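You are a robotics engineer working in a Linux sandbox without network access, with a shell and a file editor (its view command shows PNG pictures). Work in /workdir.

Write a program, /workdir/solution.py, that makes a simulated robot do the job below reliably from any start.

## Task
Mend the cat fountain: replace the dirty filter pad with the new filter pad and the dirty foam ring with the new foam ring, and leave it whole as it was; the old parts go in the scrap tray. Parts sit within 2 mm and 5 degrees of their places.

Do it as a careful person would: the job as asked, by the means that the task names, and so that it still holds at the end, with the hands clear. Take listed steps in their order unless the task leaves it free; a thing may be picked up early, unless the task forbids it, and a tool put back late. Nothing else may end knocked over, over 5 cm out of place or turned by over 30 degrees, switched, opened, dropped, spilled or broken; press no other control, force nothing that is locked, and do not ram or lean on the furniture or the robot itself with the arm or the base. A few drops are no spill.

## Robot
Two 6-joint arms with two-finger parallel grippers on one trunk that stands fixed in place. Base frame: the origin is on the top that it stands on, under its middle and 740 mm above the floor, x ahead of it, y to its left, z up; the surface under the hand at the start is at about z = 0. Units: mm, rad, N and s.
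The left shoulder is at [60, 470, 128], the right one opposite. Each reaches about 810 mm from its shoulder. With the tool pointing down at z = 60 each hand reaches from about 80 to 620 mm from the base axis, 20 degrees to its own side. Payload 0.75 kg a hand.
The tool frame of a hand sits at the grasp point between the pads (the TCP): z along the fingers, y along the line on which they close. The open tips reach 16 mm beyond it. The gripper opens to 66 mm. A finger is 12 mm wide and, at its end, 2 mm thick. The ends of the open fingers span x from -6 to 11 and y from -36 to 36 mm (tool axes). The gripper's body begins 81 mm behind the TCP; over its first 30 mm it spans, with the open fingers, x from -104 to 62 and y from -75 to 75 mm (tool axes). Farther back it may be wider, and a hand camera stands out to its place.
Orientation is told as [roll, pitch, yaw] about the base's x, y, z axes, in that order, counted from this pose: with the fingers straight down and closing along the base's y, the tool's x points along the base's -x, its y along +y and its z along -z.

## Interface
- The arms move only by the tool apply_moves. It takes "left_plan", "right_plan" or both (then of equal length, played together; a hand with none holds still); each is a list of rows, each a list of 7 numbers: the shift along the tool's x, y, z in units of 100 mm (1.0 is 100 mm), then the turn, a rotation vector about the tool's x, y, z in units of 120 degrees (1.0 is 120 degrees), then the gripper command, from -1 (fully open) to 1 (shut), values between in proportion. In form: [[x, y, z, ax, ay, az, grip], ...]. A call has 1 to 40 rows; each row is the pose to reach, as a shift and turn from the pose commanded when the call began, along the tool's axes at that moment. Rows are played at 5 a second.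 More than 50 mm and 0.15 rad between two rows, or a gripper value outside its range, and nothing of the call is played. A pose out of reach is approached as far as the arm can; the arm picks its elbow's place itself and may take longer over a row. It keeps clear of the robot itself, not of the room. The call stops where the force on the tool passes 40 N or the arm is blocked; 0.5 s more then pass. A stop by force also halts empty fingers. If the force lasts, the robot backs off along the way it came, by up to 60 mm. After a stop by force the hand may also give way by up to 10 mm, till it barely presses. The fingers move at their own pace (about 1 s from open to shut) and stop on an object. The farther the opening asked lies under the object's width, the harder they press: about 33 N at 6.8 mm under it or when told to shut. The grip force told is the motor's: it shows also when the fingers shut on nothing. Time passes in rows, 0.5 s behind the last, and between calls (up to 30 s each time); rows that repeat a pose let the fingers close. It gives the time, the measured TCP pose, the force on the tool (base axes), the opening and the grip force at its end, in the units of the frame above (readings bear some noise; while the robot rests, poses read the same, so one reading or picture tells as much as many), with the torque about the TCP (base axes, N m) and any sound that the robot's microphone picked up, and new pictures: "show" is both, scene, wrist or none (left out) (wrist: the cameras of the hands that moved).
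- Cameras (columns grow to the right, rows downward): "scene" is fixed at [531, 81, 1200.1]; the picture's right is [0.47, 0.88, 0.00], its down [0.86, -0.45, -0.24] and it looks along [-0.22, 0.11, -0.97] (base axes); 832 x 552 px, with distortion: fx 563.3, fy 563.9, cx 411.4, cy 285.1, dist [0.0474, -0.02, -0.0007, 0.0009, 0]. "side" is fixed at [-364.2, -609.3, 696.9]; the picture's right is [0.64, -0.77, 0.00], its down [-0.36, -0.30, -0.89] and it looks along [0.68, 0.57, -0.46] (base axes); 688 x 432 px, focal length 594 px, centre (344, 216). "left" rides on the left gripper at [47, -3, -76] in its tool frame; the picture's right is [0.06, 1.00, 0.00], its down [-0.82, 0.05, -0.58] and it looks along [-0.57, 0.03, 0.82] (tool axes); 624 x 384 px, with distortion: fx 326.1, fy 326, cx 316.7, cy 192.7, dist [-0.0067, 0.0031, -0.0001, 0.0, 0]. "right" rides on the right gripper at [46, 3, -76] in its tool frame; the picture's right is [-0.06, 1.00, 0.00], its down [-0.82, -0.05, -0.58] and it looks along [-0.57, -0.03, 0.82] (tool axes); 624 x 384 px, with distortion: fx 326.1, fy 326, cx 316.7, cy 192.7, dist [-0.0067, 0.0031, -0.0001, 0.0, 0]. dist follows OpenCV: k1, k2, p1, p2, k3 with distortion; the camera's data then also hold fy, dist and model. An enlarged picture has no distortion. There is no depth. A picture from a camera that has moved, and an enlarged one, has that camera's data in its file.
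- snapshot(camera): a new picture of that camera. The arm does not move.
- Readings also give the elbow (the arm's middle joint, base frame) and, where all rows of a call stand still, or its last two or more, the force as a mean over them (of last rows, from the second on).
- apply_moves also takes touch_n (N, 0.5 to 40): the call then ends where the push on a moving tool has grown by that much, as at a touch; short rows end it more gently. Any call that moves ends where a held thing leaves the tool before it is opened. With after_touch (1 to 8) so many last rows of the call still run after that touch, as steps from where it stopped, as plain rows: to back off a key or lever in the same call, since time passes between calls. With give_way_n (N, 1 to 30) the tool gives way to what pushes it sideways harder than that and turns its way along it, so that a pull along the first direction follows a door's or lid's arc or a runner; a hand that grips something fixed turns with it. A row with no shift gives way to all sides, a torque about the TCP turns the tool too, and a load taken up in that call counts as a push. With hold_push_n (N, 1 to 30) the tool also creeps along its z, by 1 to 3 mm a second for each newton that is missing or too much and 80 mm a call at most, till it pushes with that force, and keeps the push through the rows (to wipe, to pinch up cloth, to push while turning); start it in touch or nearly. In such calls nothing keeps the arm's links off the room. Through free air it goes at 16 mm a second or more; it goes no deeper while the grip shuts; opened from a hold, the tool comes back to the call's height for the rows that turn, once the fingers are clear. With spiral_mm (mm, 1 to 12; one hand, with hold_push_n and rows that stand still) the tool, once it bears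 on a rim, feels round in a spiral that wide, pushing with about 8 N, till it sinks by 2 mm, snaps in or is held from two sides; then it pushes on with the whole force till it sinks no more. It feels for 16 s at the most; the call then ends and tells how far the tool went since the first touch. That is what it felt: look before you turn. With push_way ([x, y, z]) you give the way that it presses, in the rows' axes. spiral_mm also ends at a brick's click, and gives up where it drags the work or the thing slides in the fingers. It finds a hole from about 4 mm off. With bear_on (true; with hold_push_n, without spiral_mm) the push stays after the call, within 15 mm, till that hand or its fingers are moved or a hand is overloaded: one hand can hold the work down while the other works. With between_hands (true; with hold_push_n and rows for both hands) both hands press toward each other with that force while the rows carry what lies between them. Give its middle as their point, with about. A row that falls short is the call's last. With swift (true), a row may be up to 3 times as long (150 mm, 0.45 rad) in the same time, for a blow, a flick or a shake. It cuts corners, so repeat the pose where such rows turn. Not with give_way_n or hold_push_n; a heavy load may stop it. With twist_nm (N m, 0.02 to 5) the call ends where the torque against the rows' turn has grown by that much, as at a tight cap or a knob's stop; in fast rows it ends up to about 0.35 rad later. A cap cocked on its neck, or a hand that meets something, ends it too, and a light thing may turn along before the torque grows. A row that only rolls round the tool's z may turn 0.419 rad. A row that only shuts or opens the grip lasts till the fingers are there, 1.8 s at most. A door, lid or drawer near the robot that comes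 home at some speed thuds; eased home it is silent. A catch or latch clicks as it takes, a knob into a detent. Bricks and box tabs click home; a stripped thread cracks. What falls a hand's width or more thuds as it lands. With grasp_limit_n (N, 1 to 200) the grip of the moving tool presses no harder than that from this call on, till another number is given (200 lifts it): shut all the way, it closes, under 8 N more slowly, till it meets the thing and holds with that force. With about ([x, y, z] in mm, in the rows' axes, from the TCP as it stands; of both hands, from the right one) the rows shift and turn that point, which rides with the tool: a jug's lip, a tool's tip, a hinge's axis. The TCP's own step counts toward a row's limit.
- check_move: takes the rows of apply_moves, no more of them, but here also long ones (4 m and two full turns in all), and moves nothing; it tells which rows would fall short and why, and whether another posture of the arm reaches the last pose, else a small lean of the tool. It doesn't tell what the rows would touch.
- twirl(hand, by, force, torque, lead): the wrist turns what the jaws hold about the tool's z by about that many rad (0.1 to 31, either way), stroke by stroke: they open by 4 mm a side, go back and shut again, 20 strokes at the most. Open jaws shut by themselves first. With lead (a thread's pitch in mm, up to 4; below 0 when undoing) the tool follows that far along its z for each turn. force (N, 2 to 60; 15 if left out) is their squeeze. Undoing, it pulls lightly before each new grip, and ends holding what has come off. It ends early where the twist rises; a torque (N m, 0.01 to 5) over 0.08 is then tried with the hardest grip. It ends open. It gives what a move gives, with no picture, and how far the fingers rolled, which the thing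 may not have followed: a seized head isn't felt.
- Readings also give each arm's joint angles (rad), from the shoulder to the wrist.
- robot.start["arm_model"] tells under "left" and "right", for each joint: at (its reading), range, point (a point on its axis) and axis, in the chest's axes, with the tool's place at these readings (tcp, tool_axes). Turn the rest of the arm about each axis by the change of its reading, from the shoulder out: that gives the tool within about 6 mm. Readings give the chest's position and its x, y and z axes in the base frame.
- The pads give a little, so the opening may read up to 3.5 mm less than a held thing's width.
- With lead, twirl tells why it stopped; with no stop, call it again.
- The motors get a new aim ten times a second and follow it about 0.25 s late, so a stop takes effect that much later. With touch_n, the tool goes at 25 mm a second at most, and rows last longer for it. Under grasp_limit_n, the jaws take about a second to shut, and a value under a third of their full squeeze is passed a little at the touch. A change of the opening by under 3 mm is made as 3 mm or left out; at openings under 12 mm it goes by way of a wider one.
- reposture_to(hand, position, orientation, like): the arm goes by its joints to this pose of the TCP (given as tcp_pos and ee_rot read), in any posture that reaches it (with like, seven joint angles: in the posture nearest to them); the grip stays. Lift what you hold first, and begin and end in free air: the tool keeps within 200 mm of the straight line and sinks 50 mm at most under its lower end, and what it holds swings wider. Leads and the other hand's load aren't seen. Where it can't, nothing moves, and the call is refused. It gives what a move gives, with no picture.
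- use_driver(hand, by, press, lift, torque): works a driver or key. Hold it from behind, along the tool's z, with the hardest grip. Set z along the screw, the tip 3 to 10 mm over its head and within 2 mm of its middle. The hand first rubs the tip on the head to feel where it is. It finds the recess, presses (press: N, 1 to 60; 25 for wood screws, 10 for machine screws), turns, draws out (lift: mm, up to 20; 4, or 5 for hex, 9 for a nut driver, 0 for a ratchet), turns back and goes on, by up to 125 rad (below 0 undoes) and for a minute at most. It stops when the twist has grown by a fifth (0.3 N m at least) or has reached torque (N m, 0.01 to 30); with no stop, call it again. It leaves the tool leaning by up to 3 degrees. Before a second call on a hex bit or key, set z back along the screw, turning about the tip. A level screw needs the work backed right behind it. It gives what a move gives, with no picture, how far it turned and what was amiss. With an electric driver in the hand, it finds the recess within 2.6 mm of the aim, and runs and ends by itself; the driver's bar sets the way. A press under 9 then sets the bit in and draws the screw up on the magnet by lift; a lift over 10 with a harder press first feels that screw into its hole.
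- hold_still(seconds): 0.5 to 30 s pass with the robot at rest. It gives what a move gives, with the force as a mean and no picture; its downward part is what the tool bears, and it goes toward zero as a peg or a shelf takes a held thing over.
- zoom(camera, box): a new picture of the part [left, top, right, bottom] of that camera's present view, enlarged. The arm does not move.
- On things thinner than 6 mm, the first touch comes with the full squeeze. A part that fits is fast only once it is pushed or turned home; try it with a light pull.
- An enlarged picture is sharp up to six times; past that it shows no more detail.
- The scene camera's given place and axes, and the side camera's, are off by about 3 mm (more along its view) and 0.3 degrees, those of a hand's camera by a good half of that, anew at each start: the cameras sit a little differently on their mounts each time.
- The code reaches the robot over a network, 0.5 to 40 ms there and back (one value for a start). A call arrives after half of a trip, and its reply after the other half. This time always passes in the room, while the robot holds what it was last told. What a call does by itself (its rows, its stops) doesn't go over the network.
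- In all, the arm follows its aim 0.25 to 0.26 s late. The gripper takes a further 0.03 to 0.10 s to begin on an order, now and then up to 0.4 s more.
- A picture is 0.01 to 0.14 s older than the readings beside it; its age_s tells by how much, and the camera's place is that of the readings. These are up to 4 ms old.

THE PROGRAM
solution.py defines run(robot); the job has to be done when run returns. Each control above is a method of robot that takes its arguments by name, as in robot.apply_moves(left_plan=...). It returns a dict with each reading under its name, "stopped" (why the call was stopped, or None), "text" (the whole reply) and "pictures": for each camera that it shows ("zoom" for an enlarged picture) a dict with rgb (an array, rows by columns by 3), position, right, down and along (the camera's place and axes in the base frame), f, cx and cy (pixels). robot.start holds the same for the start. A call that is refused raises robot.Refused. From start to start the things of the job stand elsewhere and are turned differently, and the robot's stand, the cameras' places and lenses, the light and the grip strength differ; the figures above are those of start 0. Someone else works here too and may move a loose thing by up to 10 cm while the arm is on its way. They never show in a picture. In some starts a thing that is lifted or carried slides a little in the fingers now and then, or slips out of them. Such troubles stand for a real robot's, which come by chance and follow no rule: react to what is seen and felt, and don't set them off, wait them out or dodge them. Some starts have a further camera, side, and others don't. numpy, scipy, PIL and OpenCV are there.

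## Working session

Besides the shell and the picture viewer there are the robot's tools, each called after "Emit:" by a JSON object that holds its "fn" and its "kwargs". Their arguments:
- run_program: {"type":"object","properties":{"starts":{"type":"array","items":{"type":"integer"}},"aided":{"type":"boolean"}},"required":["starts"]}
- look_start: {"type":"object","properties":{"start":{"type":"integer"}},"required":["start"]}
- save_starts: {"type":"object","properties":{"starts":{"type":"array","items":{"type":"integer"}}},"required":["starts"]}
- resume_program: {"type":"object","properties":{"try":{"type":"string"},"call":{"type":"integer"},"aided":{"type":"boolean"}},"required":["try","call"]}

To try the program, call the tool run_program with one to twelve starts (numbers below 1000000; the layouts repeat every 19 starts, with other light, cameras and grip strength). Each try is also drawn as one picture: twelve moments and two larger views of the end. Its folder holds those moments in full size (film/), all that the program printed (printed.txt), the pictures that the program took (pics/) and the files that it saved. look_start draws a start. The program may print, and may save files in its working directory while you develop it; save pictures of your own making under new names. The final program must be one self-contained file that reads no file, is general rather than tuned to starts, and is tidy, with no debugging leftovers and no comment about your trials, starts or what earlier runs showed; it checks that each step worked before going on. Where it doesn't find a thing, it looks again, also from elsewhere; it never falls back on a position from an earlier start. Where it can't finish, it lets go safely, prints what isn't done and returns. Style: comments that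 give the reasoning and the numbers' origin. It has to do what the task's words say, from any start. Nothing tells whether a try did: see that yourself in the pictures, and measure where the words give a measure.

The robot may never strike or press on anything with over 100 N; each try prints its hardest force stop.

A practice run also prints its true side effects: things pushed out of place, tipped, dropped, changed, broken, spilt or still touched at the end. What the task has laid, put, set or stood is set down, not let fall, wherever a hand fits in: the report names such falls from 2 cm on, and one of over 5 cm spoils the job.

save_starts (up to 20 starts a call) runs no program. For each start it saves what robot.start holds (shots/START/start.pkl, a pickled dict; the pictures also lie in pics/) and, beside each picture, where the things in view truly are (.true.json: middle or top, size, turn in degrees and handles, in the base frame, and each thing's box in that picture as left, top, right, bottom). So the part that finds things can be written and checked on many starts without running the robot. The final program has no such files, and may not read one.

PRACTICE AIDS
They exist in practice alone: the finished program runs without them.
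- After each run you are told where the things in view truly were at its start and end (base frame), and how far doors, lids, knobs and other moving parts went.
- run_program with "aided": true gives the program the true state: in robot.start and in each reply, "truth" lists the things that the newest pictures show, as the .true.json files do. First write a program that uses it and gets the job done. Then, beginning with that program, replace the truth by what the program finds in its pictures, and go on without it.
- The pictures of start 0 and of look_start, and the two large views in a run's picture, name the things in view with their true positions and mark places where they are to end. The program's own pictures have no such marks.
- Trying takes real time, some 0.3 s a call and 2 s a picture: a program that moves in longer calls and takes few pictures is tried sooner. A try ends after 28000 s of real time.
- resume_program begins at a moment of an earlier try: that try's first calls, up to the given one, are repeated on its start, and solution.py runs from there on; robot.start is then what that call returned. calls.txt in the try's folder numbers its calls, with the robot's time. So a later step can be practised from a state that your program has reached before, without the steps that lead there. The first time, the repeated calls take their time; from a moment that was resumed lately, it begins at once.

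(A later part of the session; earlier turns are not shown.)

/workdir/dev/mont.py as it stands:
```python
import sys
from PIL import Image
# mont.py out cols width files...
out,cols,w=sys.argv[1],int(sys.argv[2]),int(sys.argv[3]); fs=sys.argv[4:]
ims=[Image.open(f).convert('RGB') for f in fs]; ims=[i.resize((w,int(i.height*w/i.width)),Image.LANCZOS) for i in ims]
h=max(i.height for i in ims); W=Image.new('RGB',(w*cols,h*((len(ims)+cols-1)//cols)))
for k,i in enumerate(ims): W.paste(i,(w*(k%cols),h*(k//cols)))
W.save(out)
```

View /tmp/m1.png

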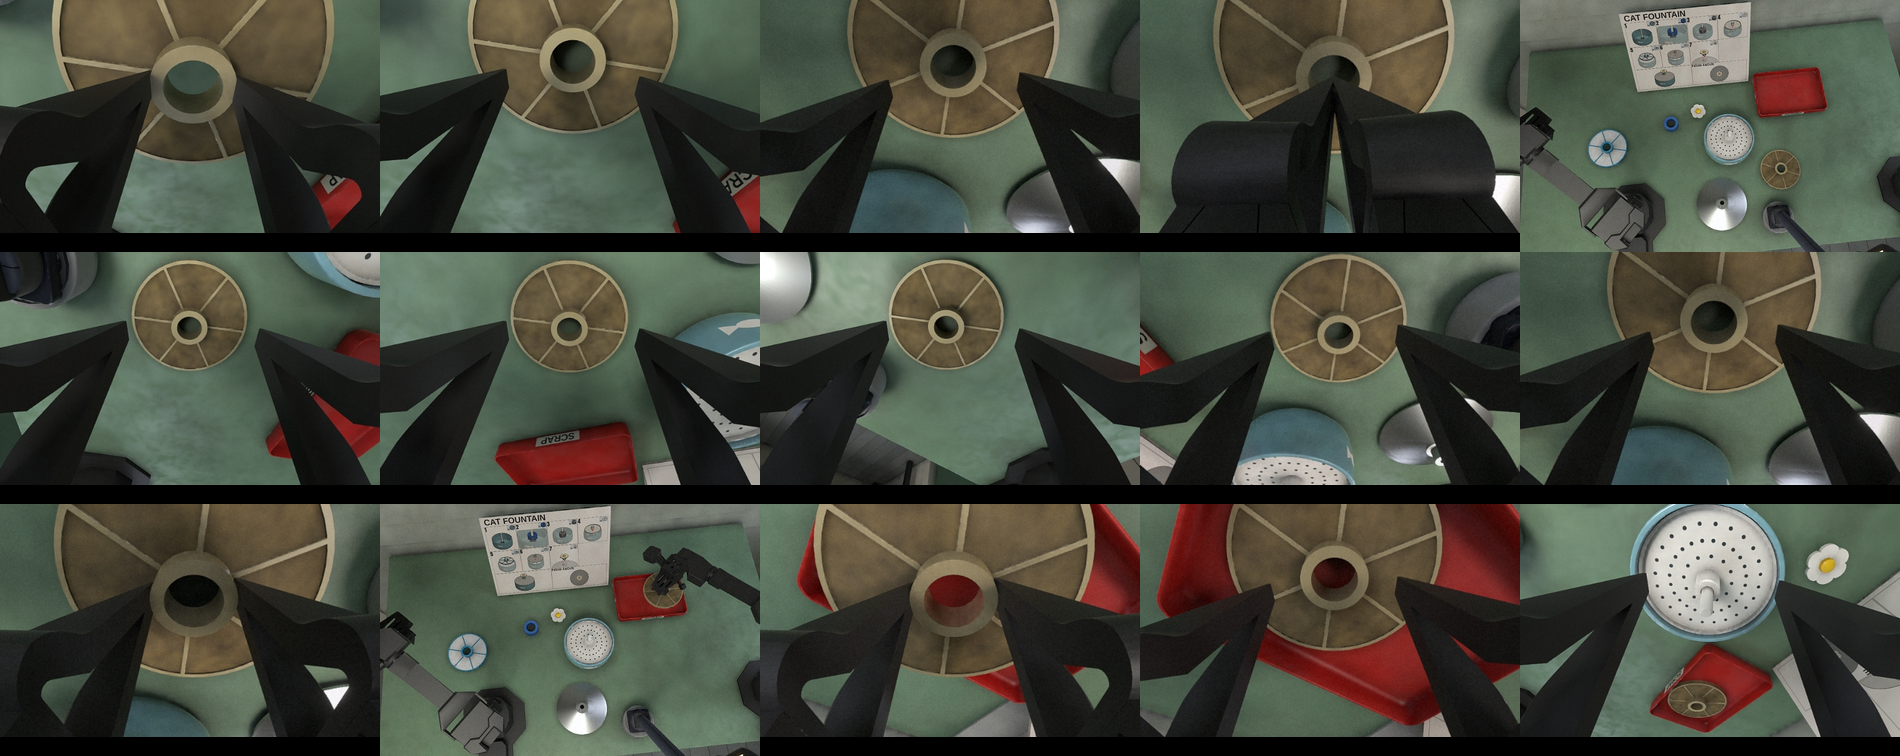

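View /tmp/m2.png

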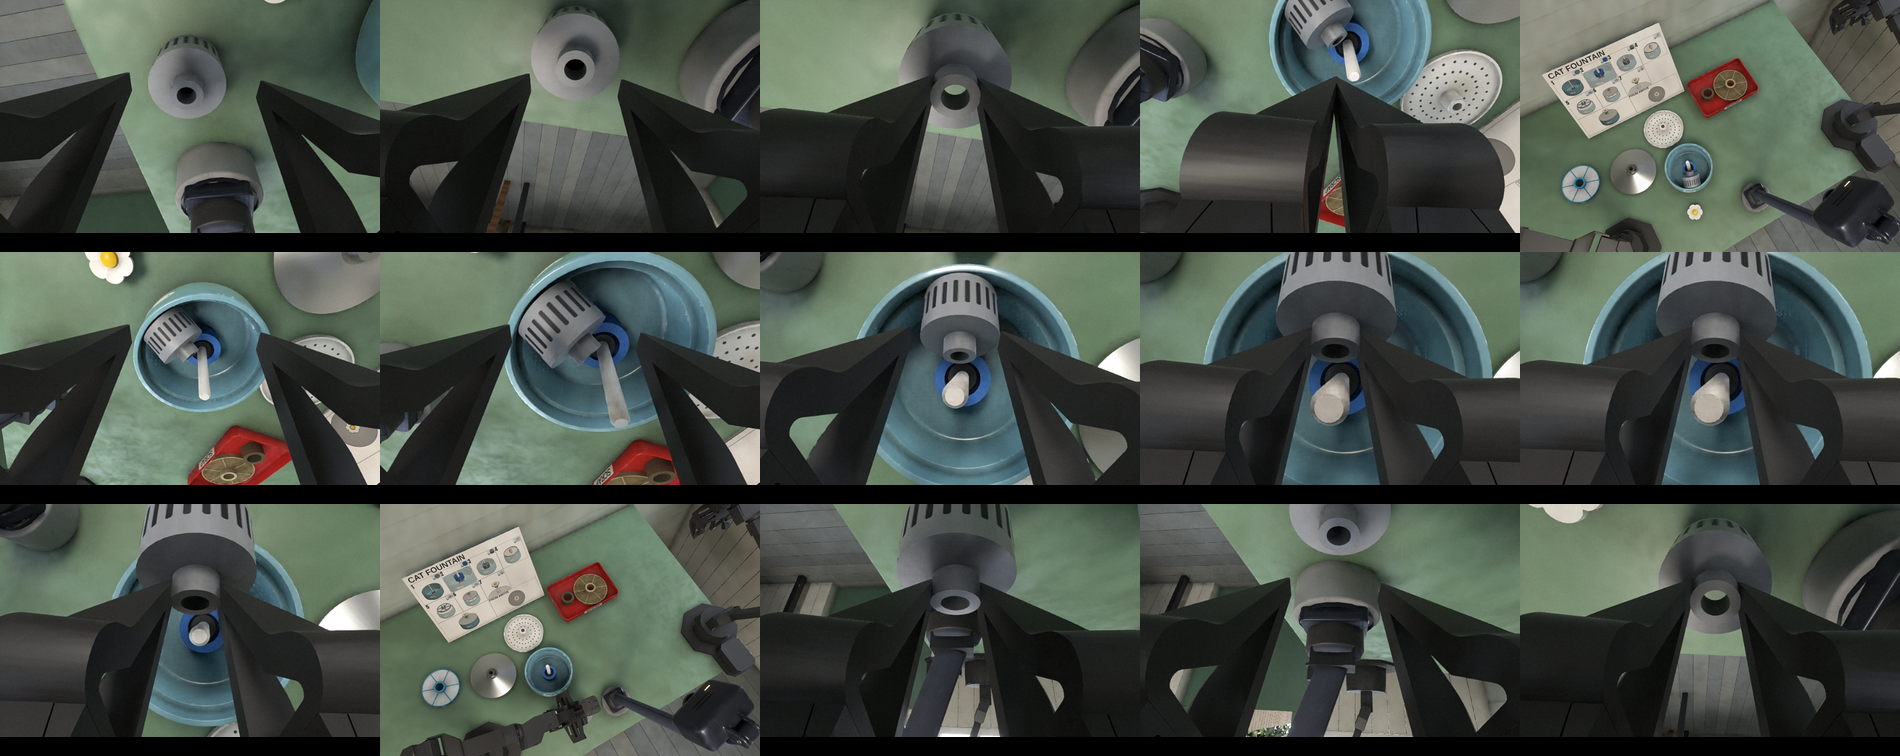

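View /tmp/m3.png

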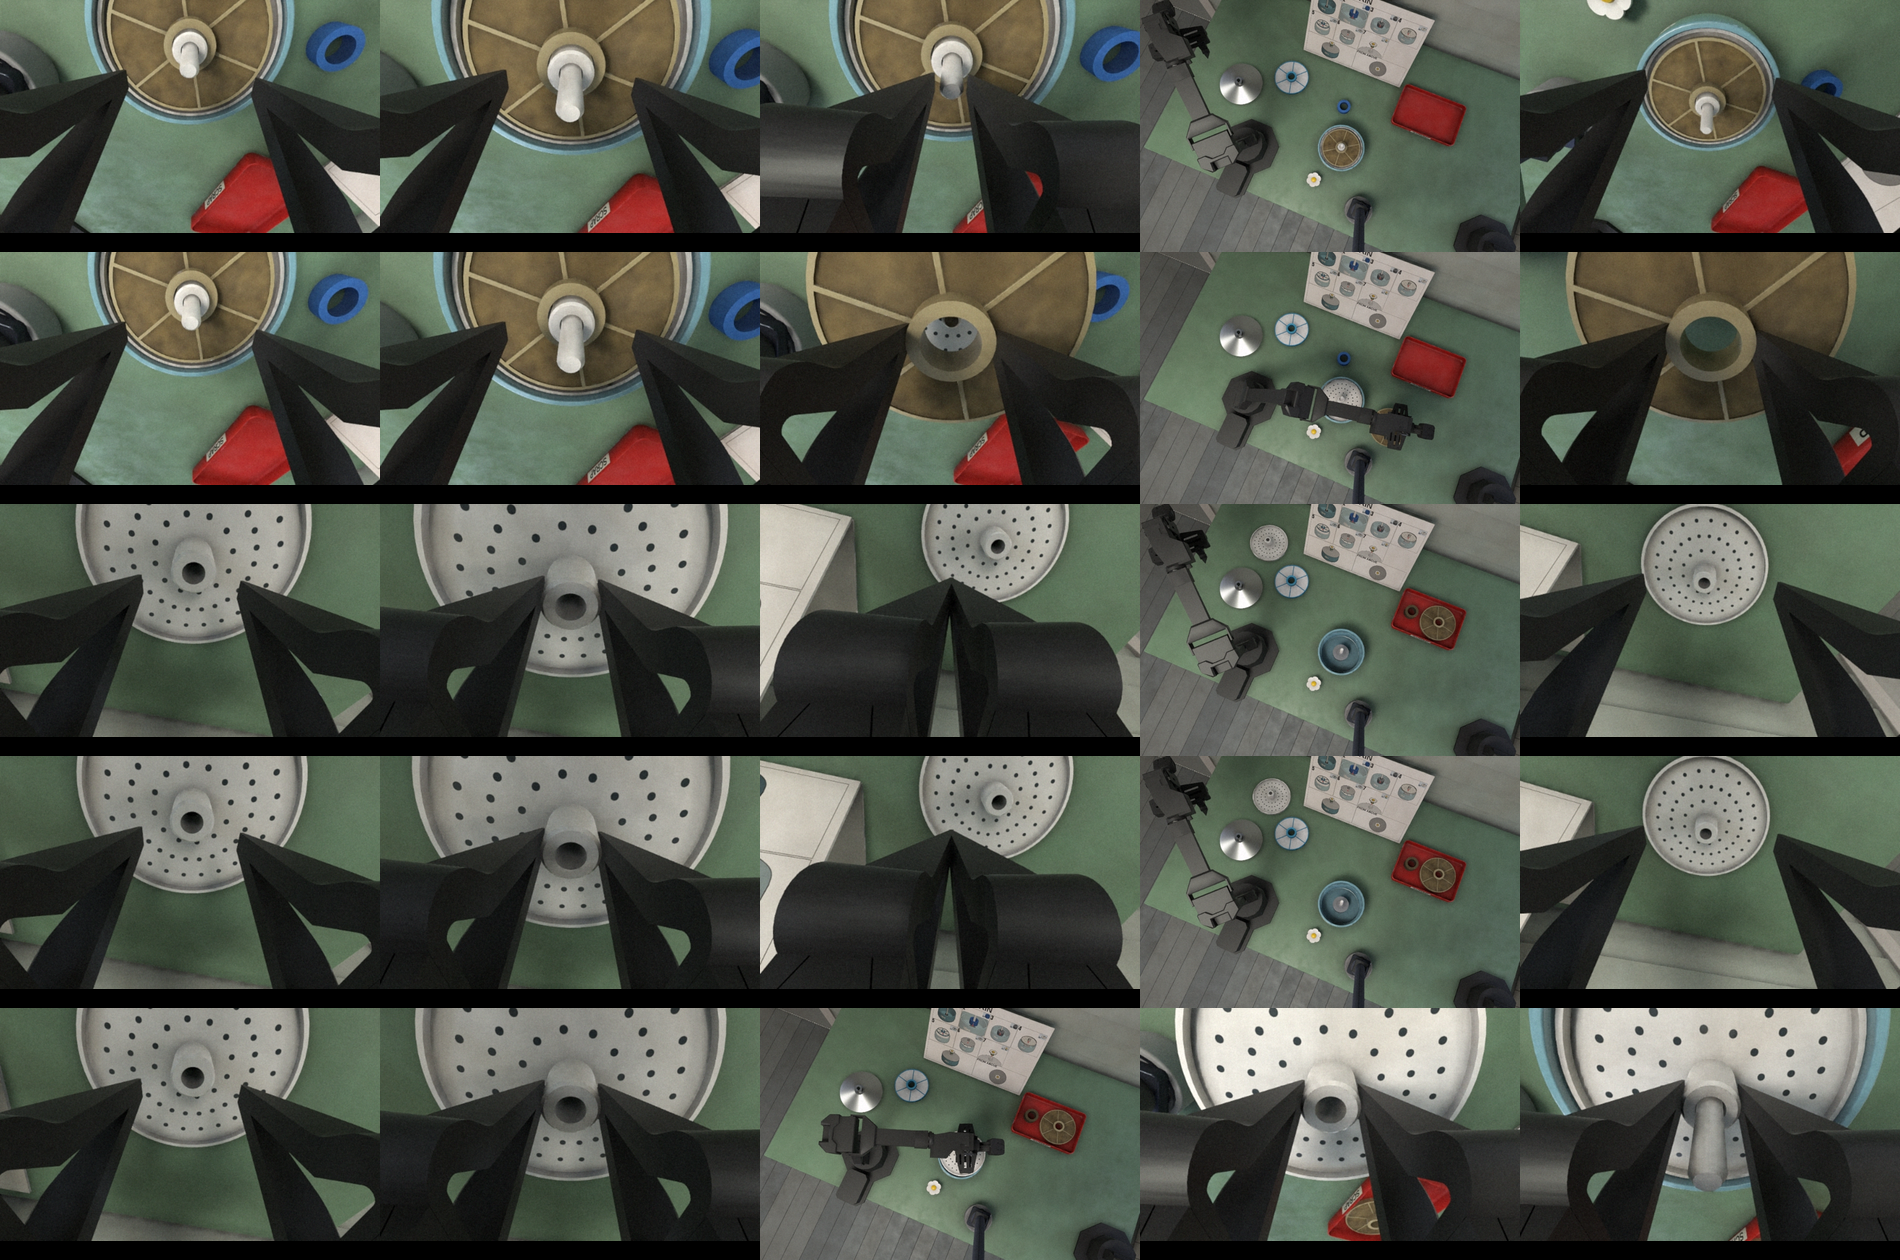

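```bash
cd /workdir; m(){ out=$1; r=$2; shift 2; fs=""; for n in "$@"; do fs="$fs $(ls runs/$r/pics/${n}_*.png)"; done; python3 dev/mont.py $out 5 380 $fs; }
m /tmp/a.png 075_start710008 359 381 387 421 434
m /tmp/b.png 076_start710013 304 314 321 353 364 404 426 433 467 478
m /tmp/c.png 076_start710023 193 204 211 248 259
m /tmp/d.png 076_start710019 683 688 692 696 701 711 721 726 727 747
m /tmp/e.png 075_start710001 597 602 607 611 616
m /tmp/f.png 076_start710020 $(ls runs/076_start710020/pics | grep png | sed 's/_.*//' | sed -n '66,75p' | tr '\n' ' ')
python3 - <<'E'
from PIL import Image
for out,names in (('/tmp/m1.png','abc'),('/tmp/m2.png','def')):
    ims=[Image.open(f'/tmp/{n}.png') for n in names]
    W=Image.new('RGB',(max(i.width for i in ims),sum(i.height+10 for i in ims)),'white'); y=0
    for i in ims: W.paste(i,(0,y)); y+=i.height+10
    W.save(out)
E
ls runs/076_start710020/pics | grep png | sed 's/.png//; s/_left/l/; s/_right/r/; s/_scene/S/; s/_zoom/z/' | tr '\n' ' '
```

```text
000l 000r 000S 000_side 001l 006r 007S 008z 010z 011z 013z 018l 023l 028l 032l 037l 043l 048l 053l 058l 062l 067l 072l 081l 086l 103l 108S 109l 123l 127l 133l 159l 163S 164l 177l 181l 187l 201l 213l 218S 219l 231l 240r 244r 248r 253r 257r 262r 274r 278S 279r 290r 298l 303l 312l 329l 333S 334l 346l 351l 356l 366l 388l 392S 393l 405l 409l 414l 419l 424l 436l 447l 451S 452l 463l 467l 471l 476l 488l 492S 493l 515l 522l 526l 530l 535l 552l 556S 557l 584l 591l 595l 599l 604l 617l 621S 622l 641l 647l 651l 656l 661l 672l 676S 677l 699l 708l 713l 717l 722l 734l 738S 739l 760l 766l 770l 774l 780l 791l 795S 796l 804l 810l 814l 818S 819S 820z 821S 822S 823z 
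```

View /tmp/m1.png

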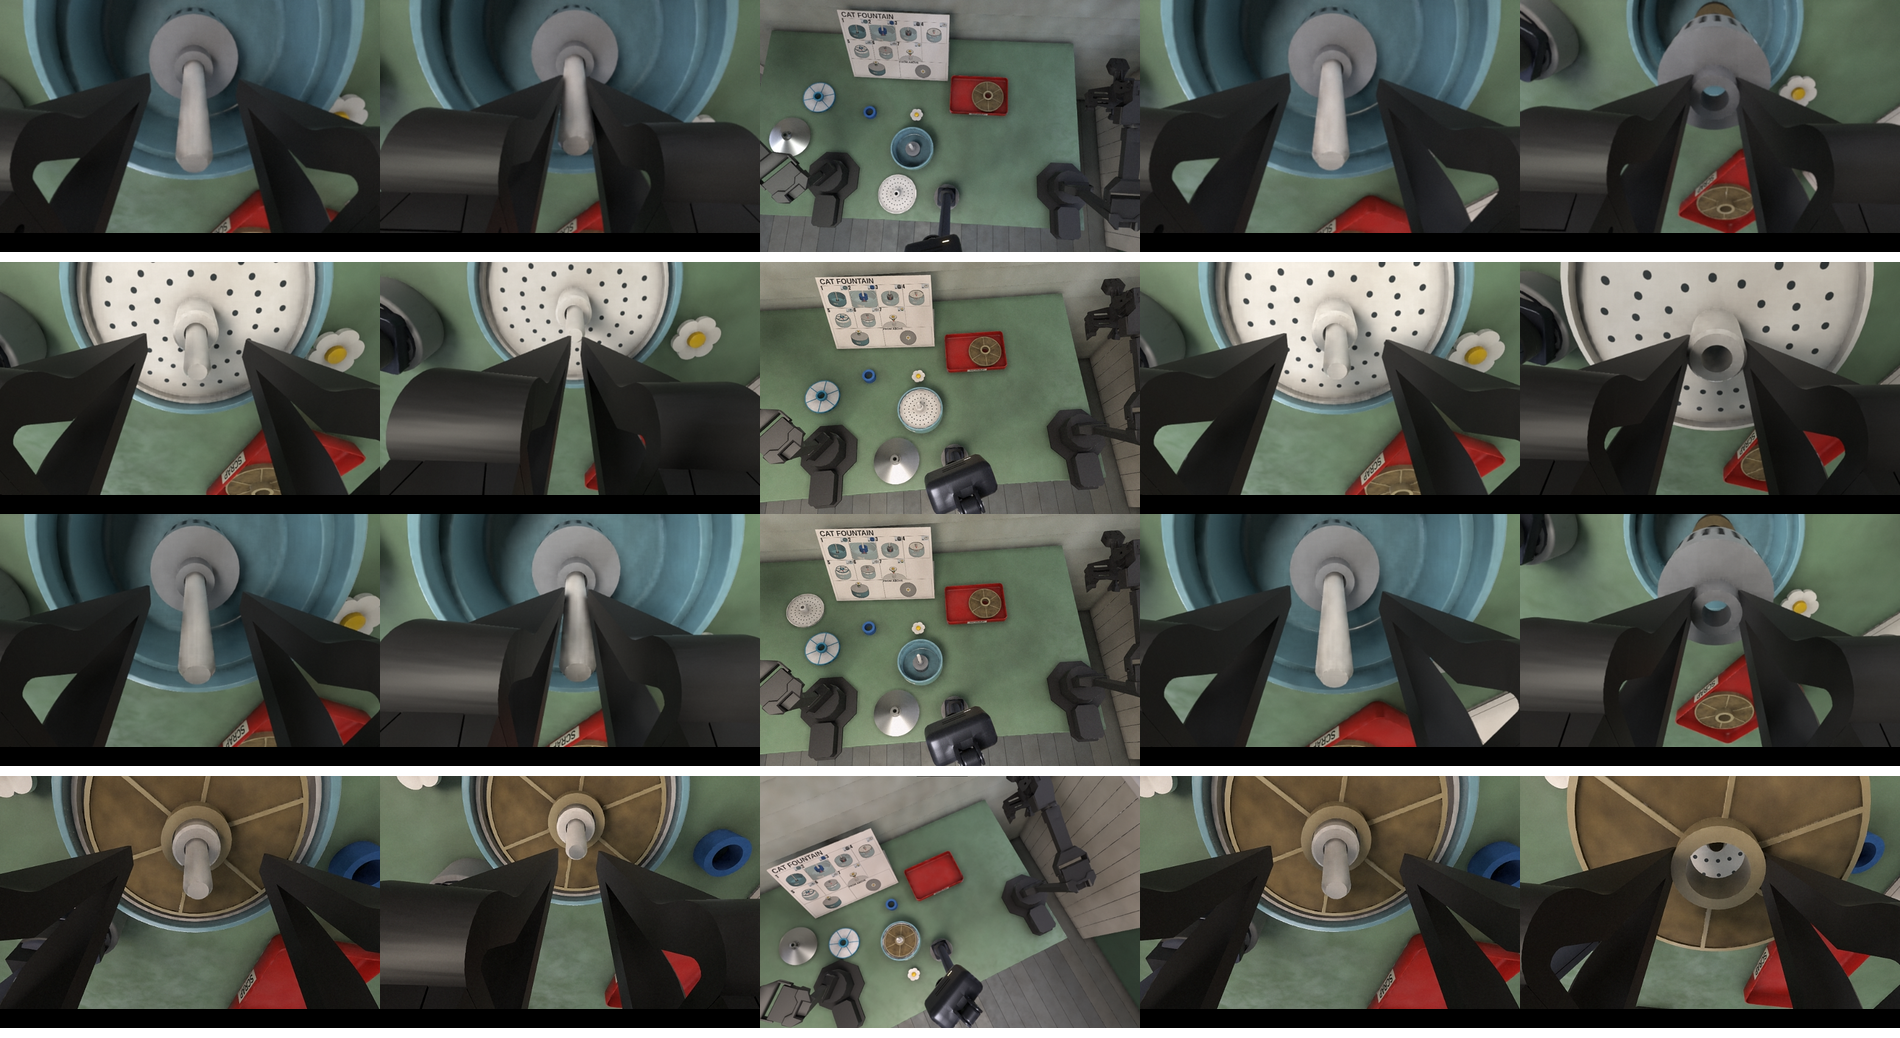

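View /tmp/m2.png

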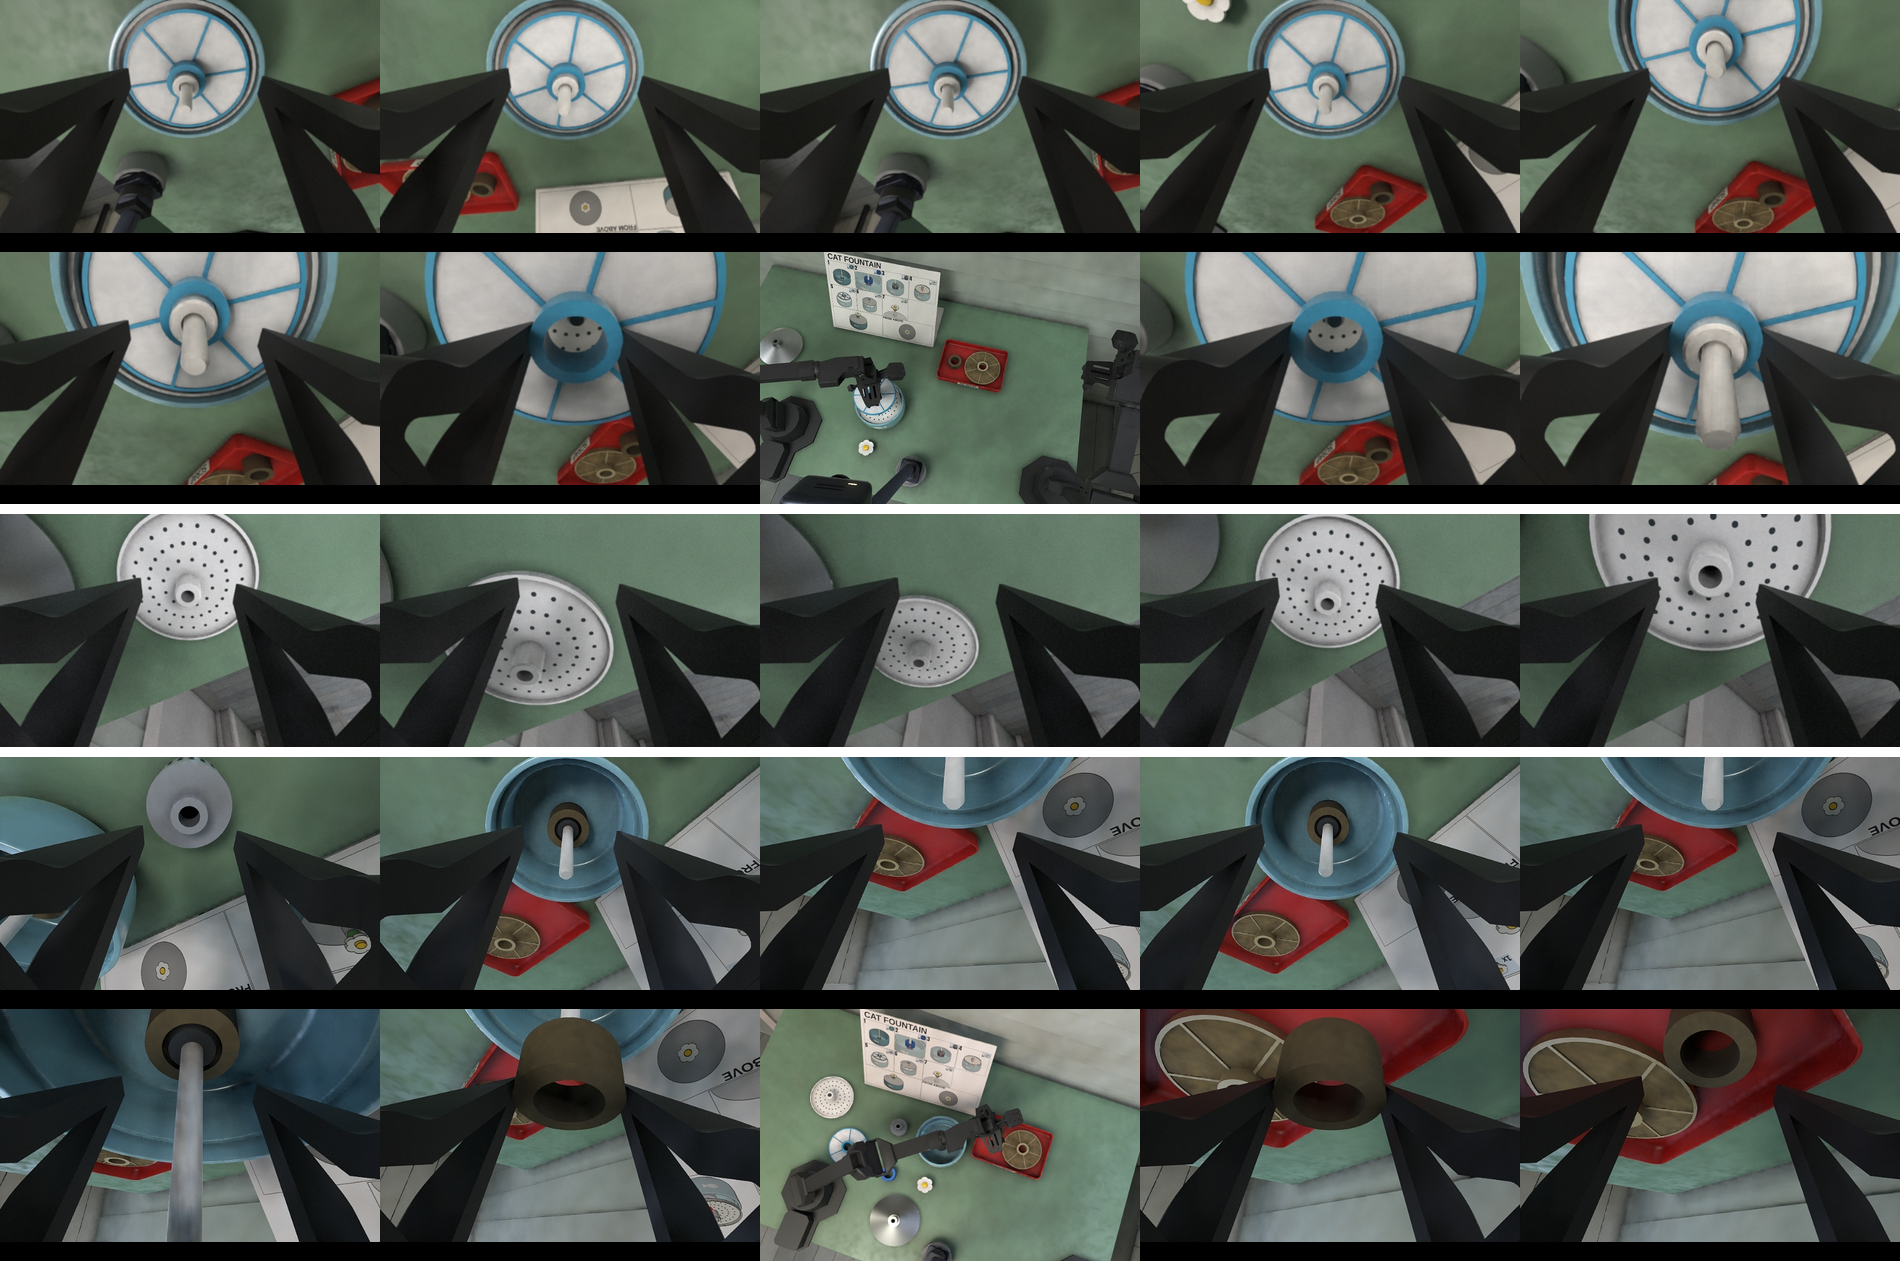

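```bash
cd /workdir; for r in runs/075_* runs/076_*; do cmp -s solution.py $r/solution.py && echo -n "same " || echo -n "DIFFERENT($r) "; done; echo; grep -nE "open\(|pickle|truth|imwrite|\.save\(|np\.load|TODO|debug" solution.py; grep -n "print(" solution.py; python3 -m py_compile solution.py && echo compiles; ls runs/075_start710011/film; python3 dev/mont.py /tmp/m.png 2 900 $(ls runs/075_start710011/pics/*_scene.png | tail -1) $(ls runs/076_start710021/pics/*_scene.png | tail -1)
```

```text
same same same same same same same same same same same same same same same same same same same same same same same same 
2114:        print(f"Cannot finish: {reason}.")
2119:    print("Not done: " + "; ".join(undone) + "." if undone else "The fountain is mended.")
compiles
00_0s.png
01_50s.png
02_125s.png
03_194s.png
04_295s.png
05_421s.png
06_605s.png
07_749s.png
08_838s.png
09_987s.png
10_1164s.png
11_1165s.png
```

View /tmp/m.png

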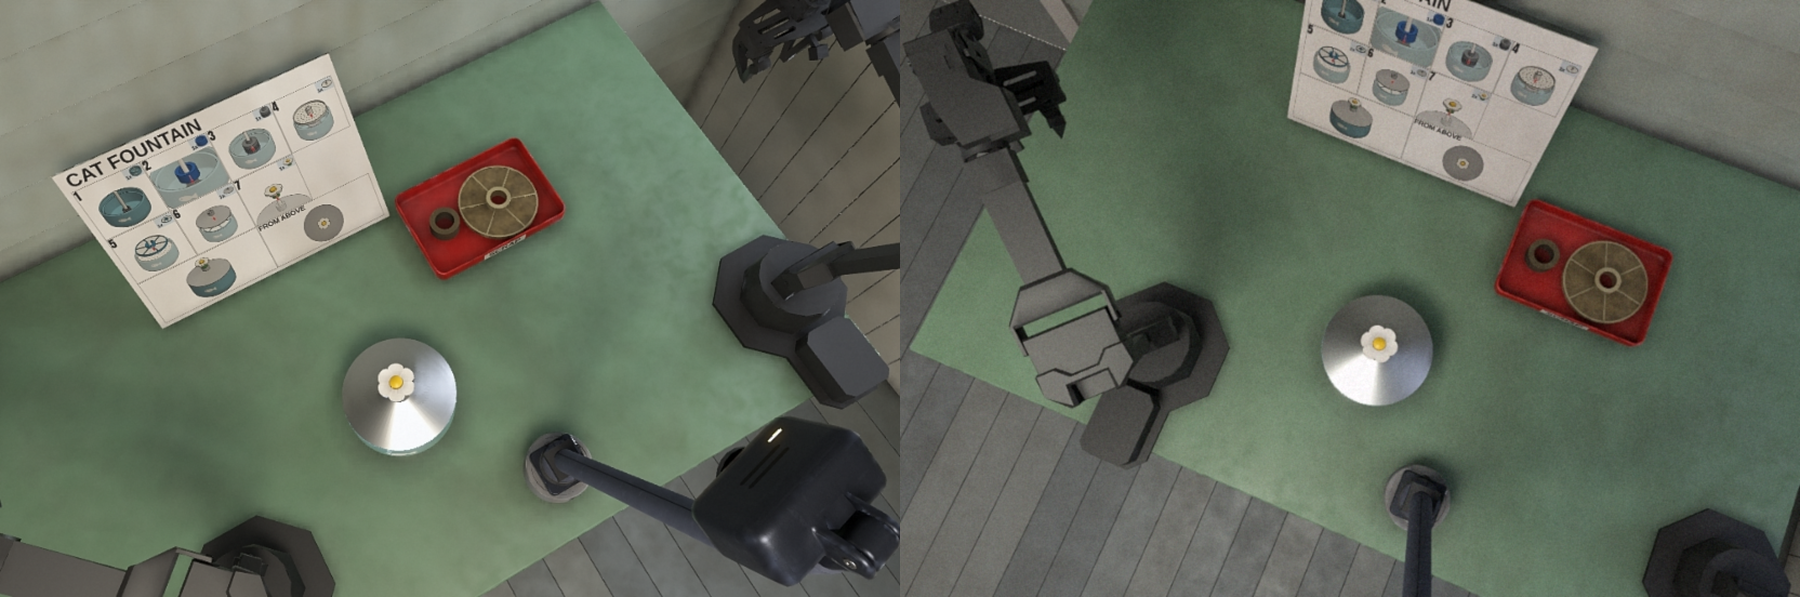

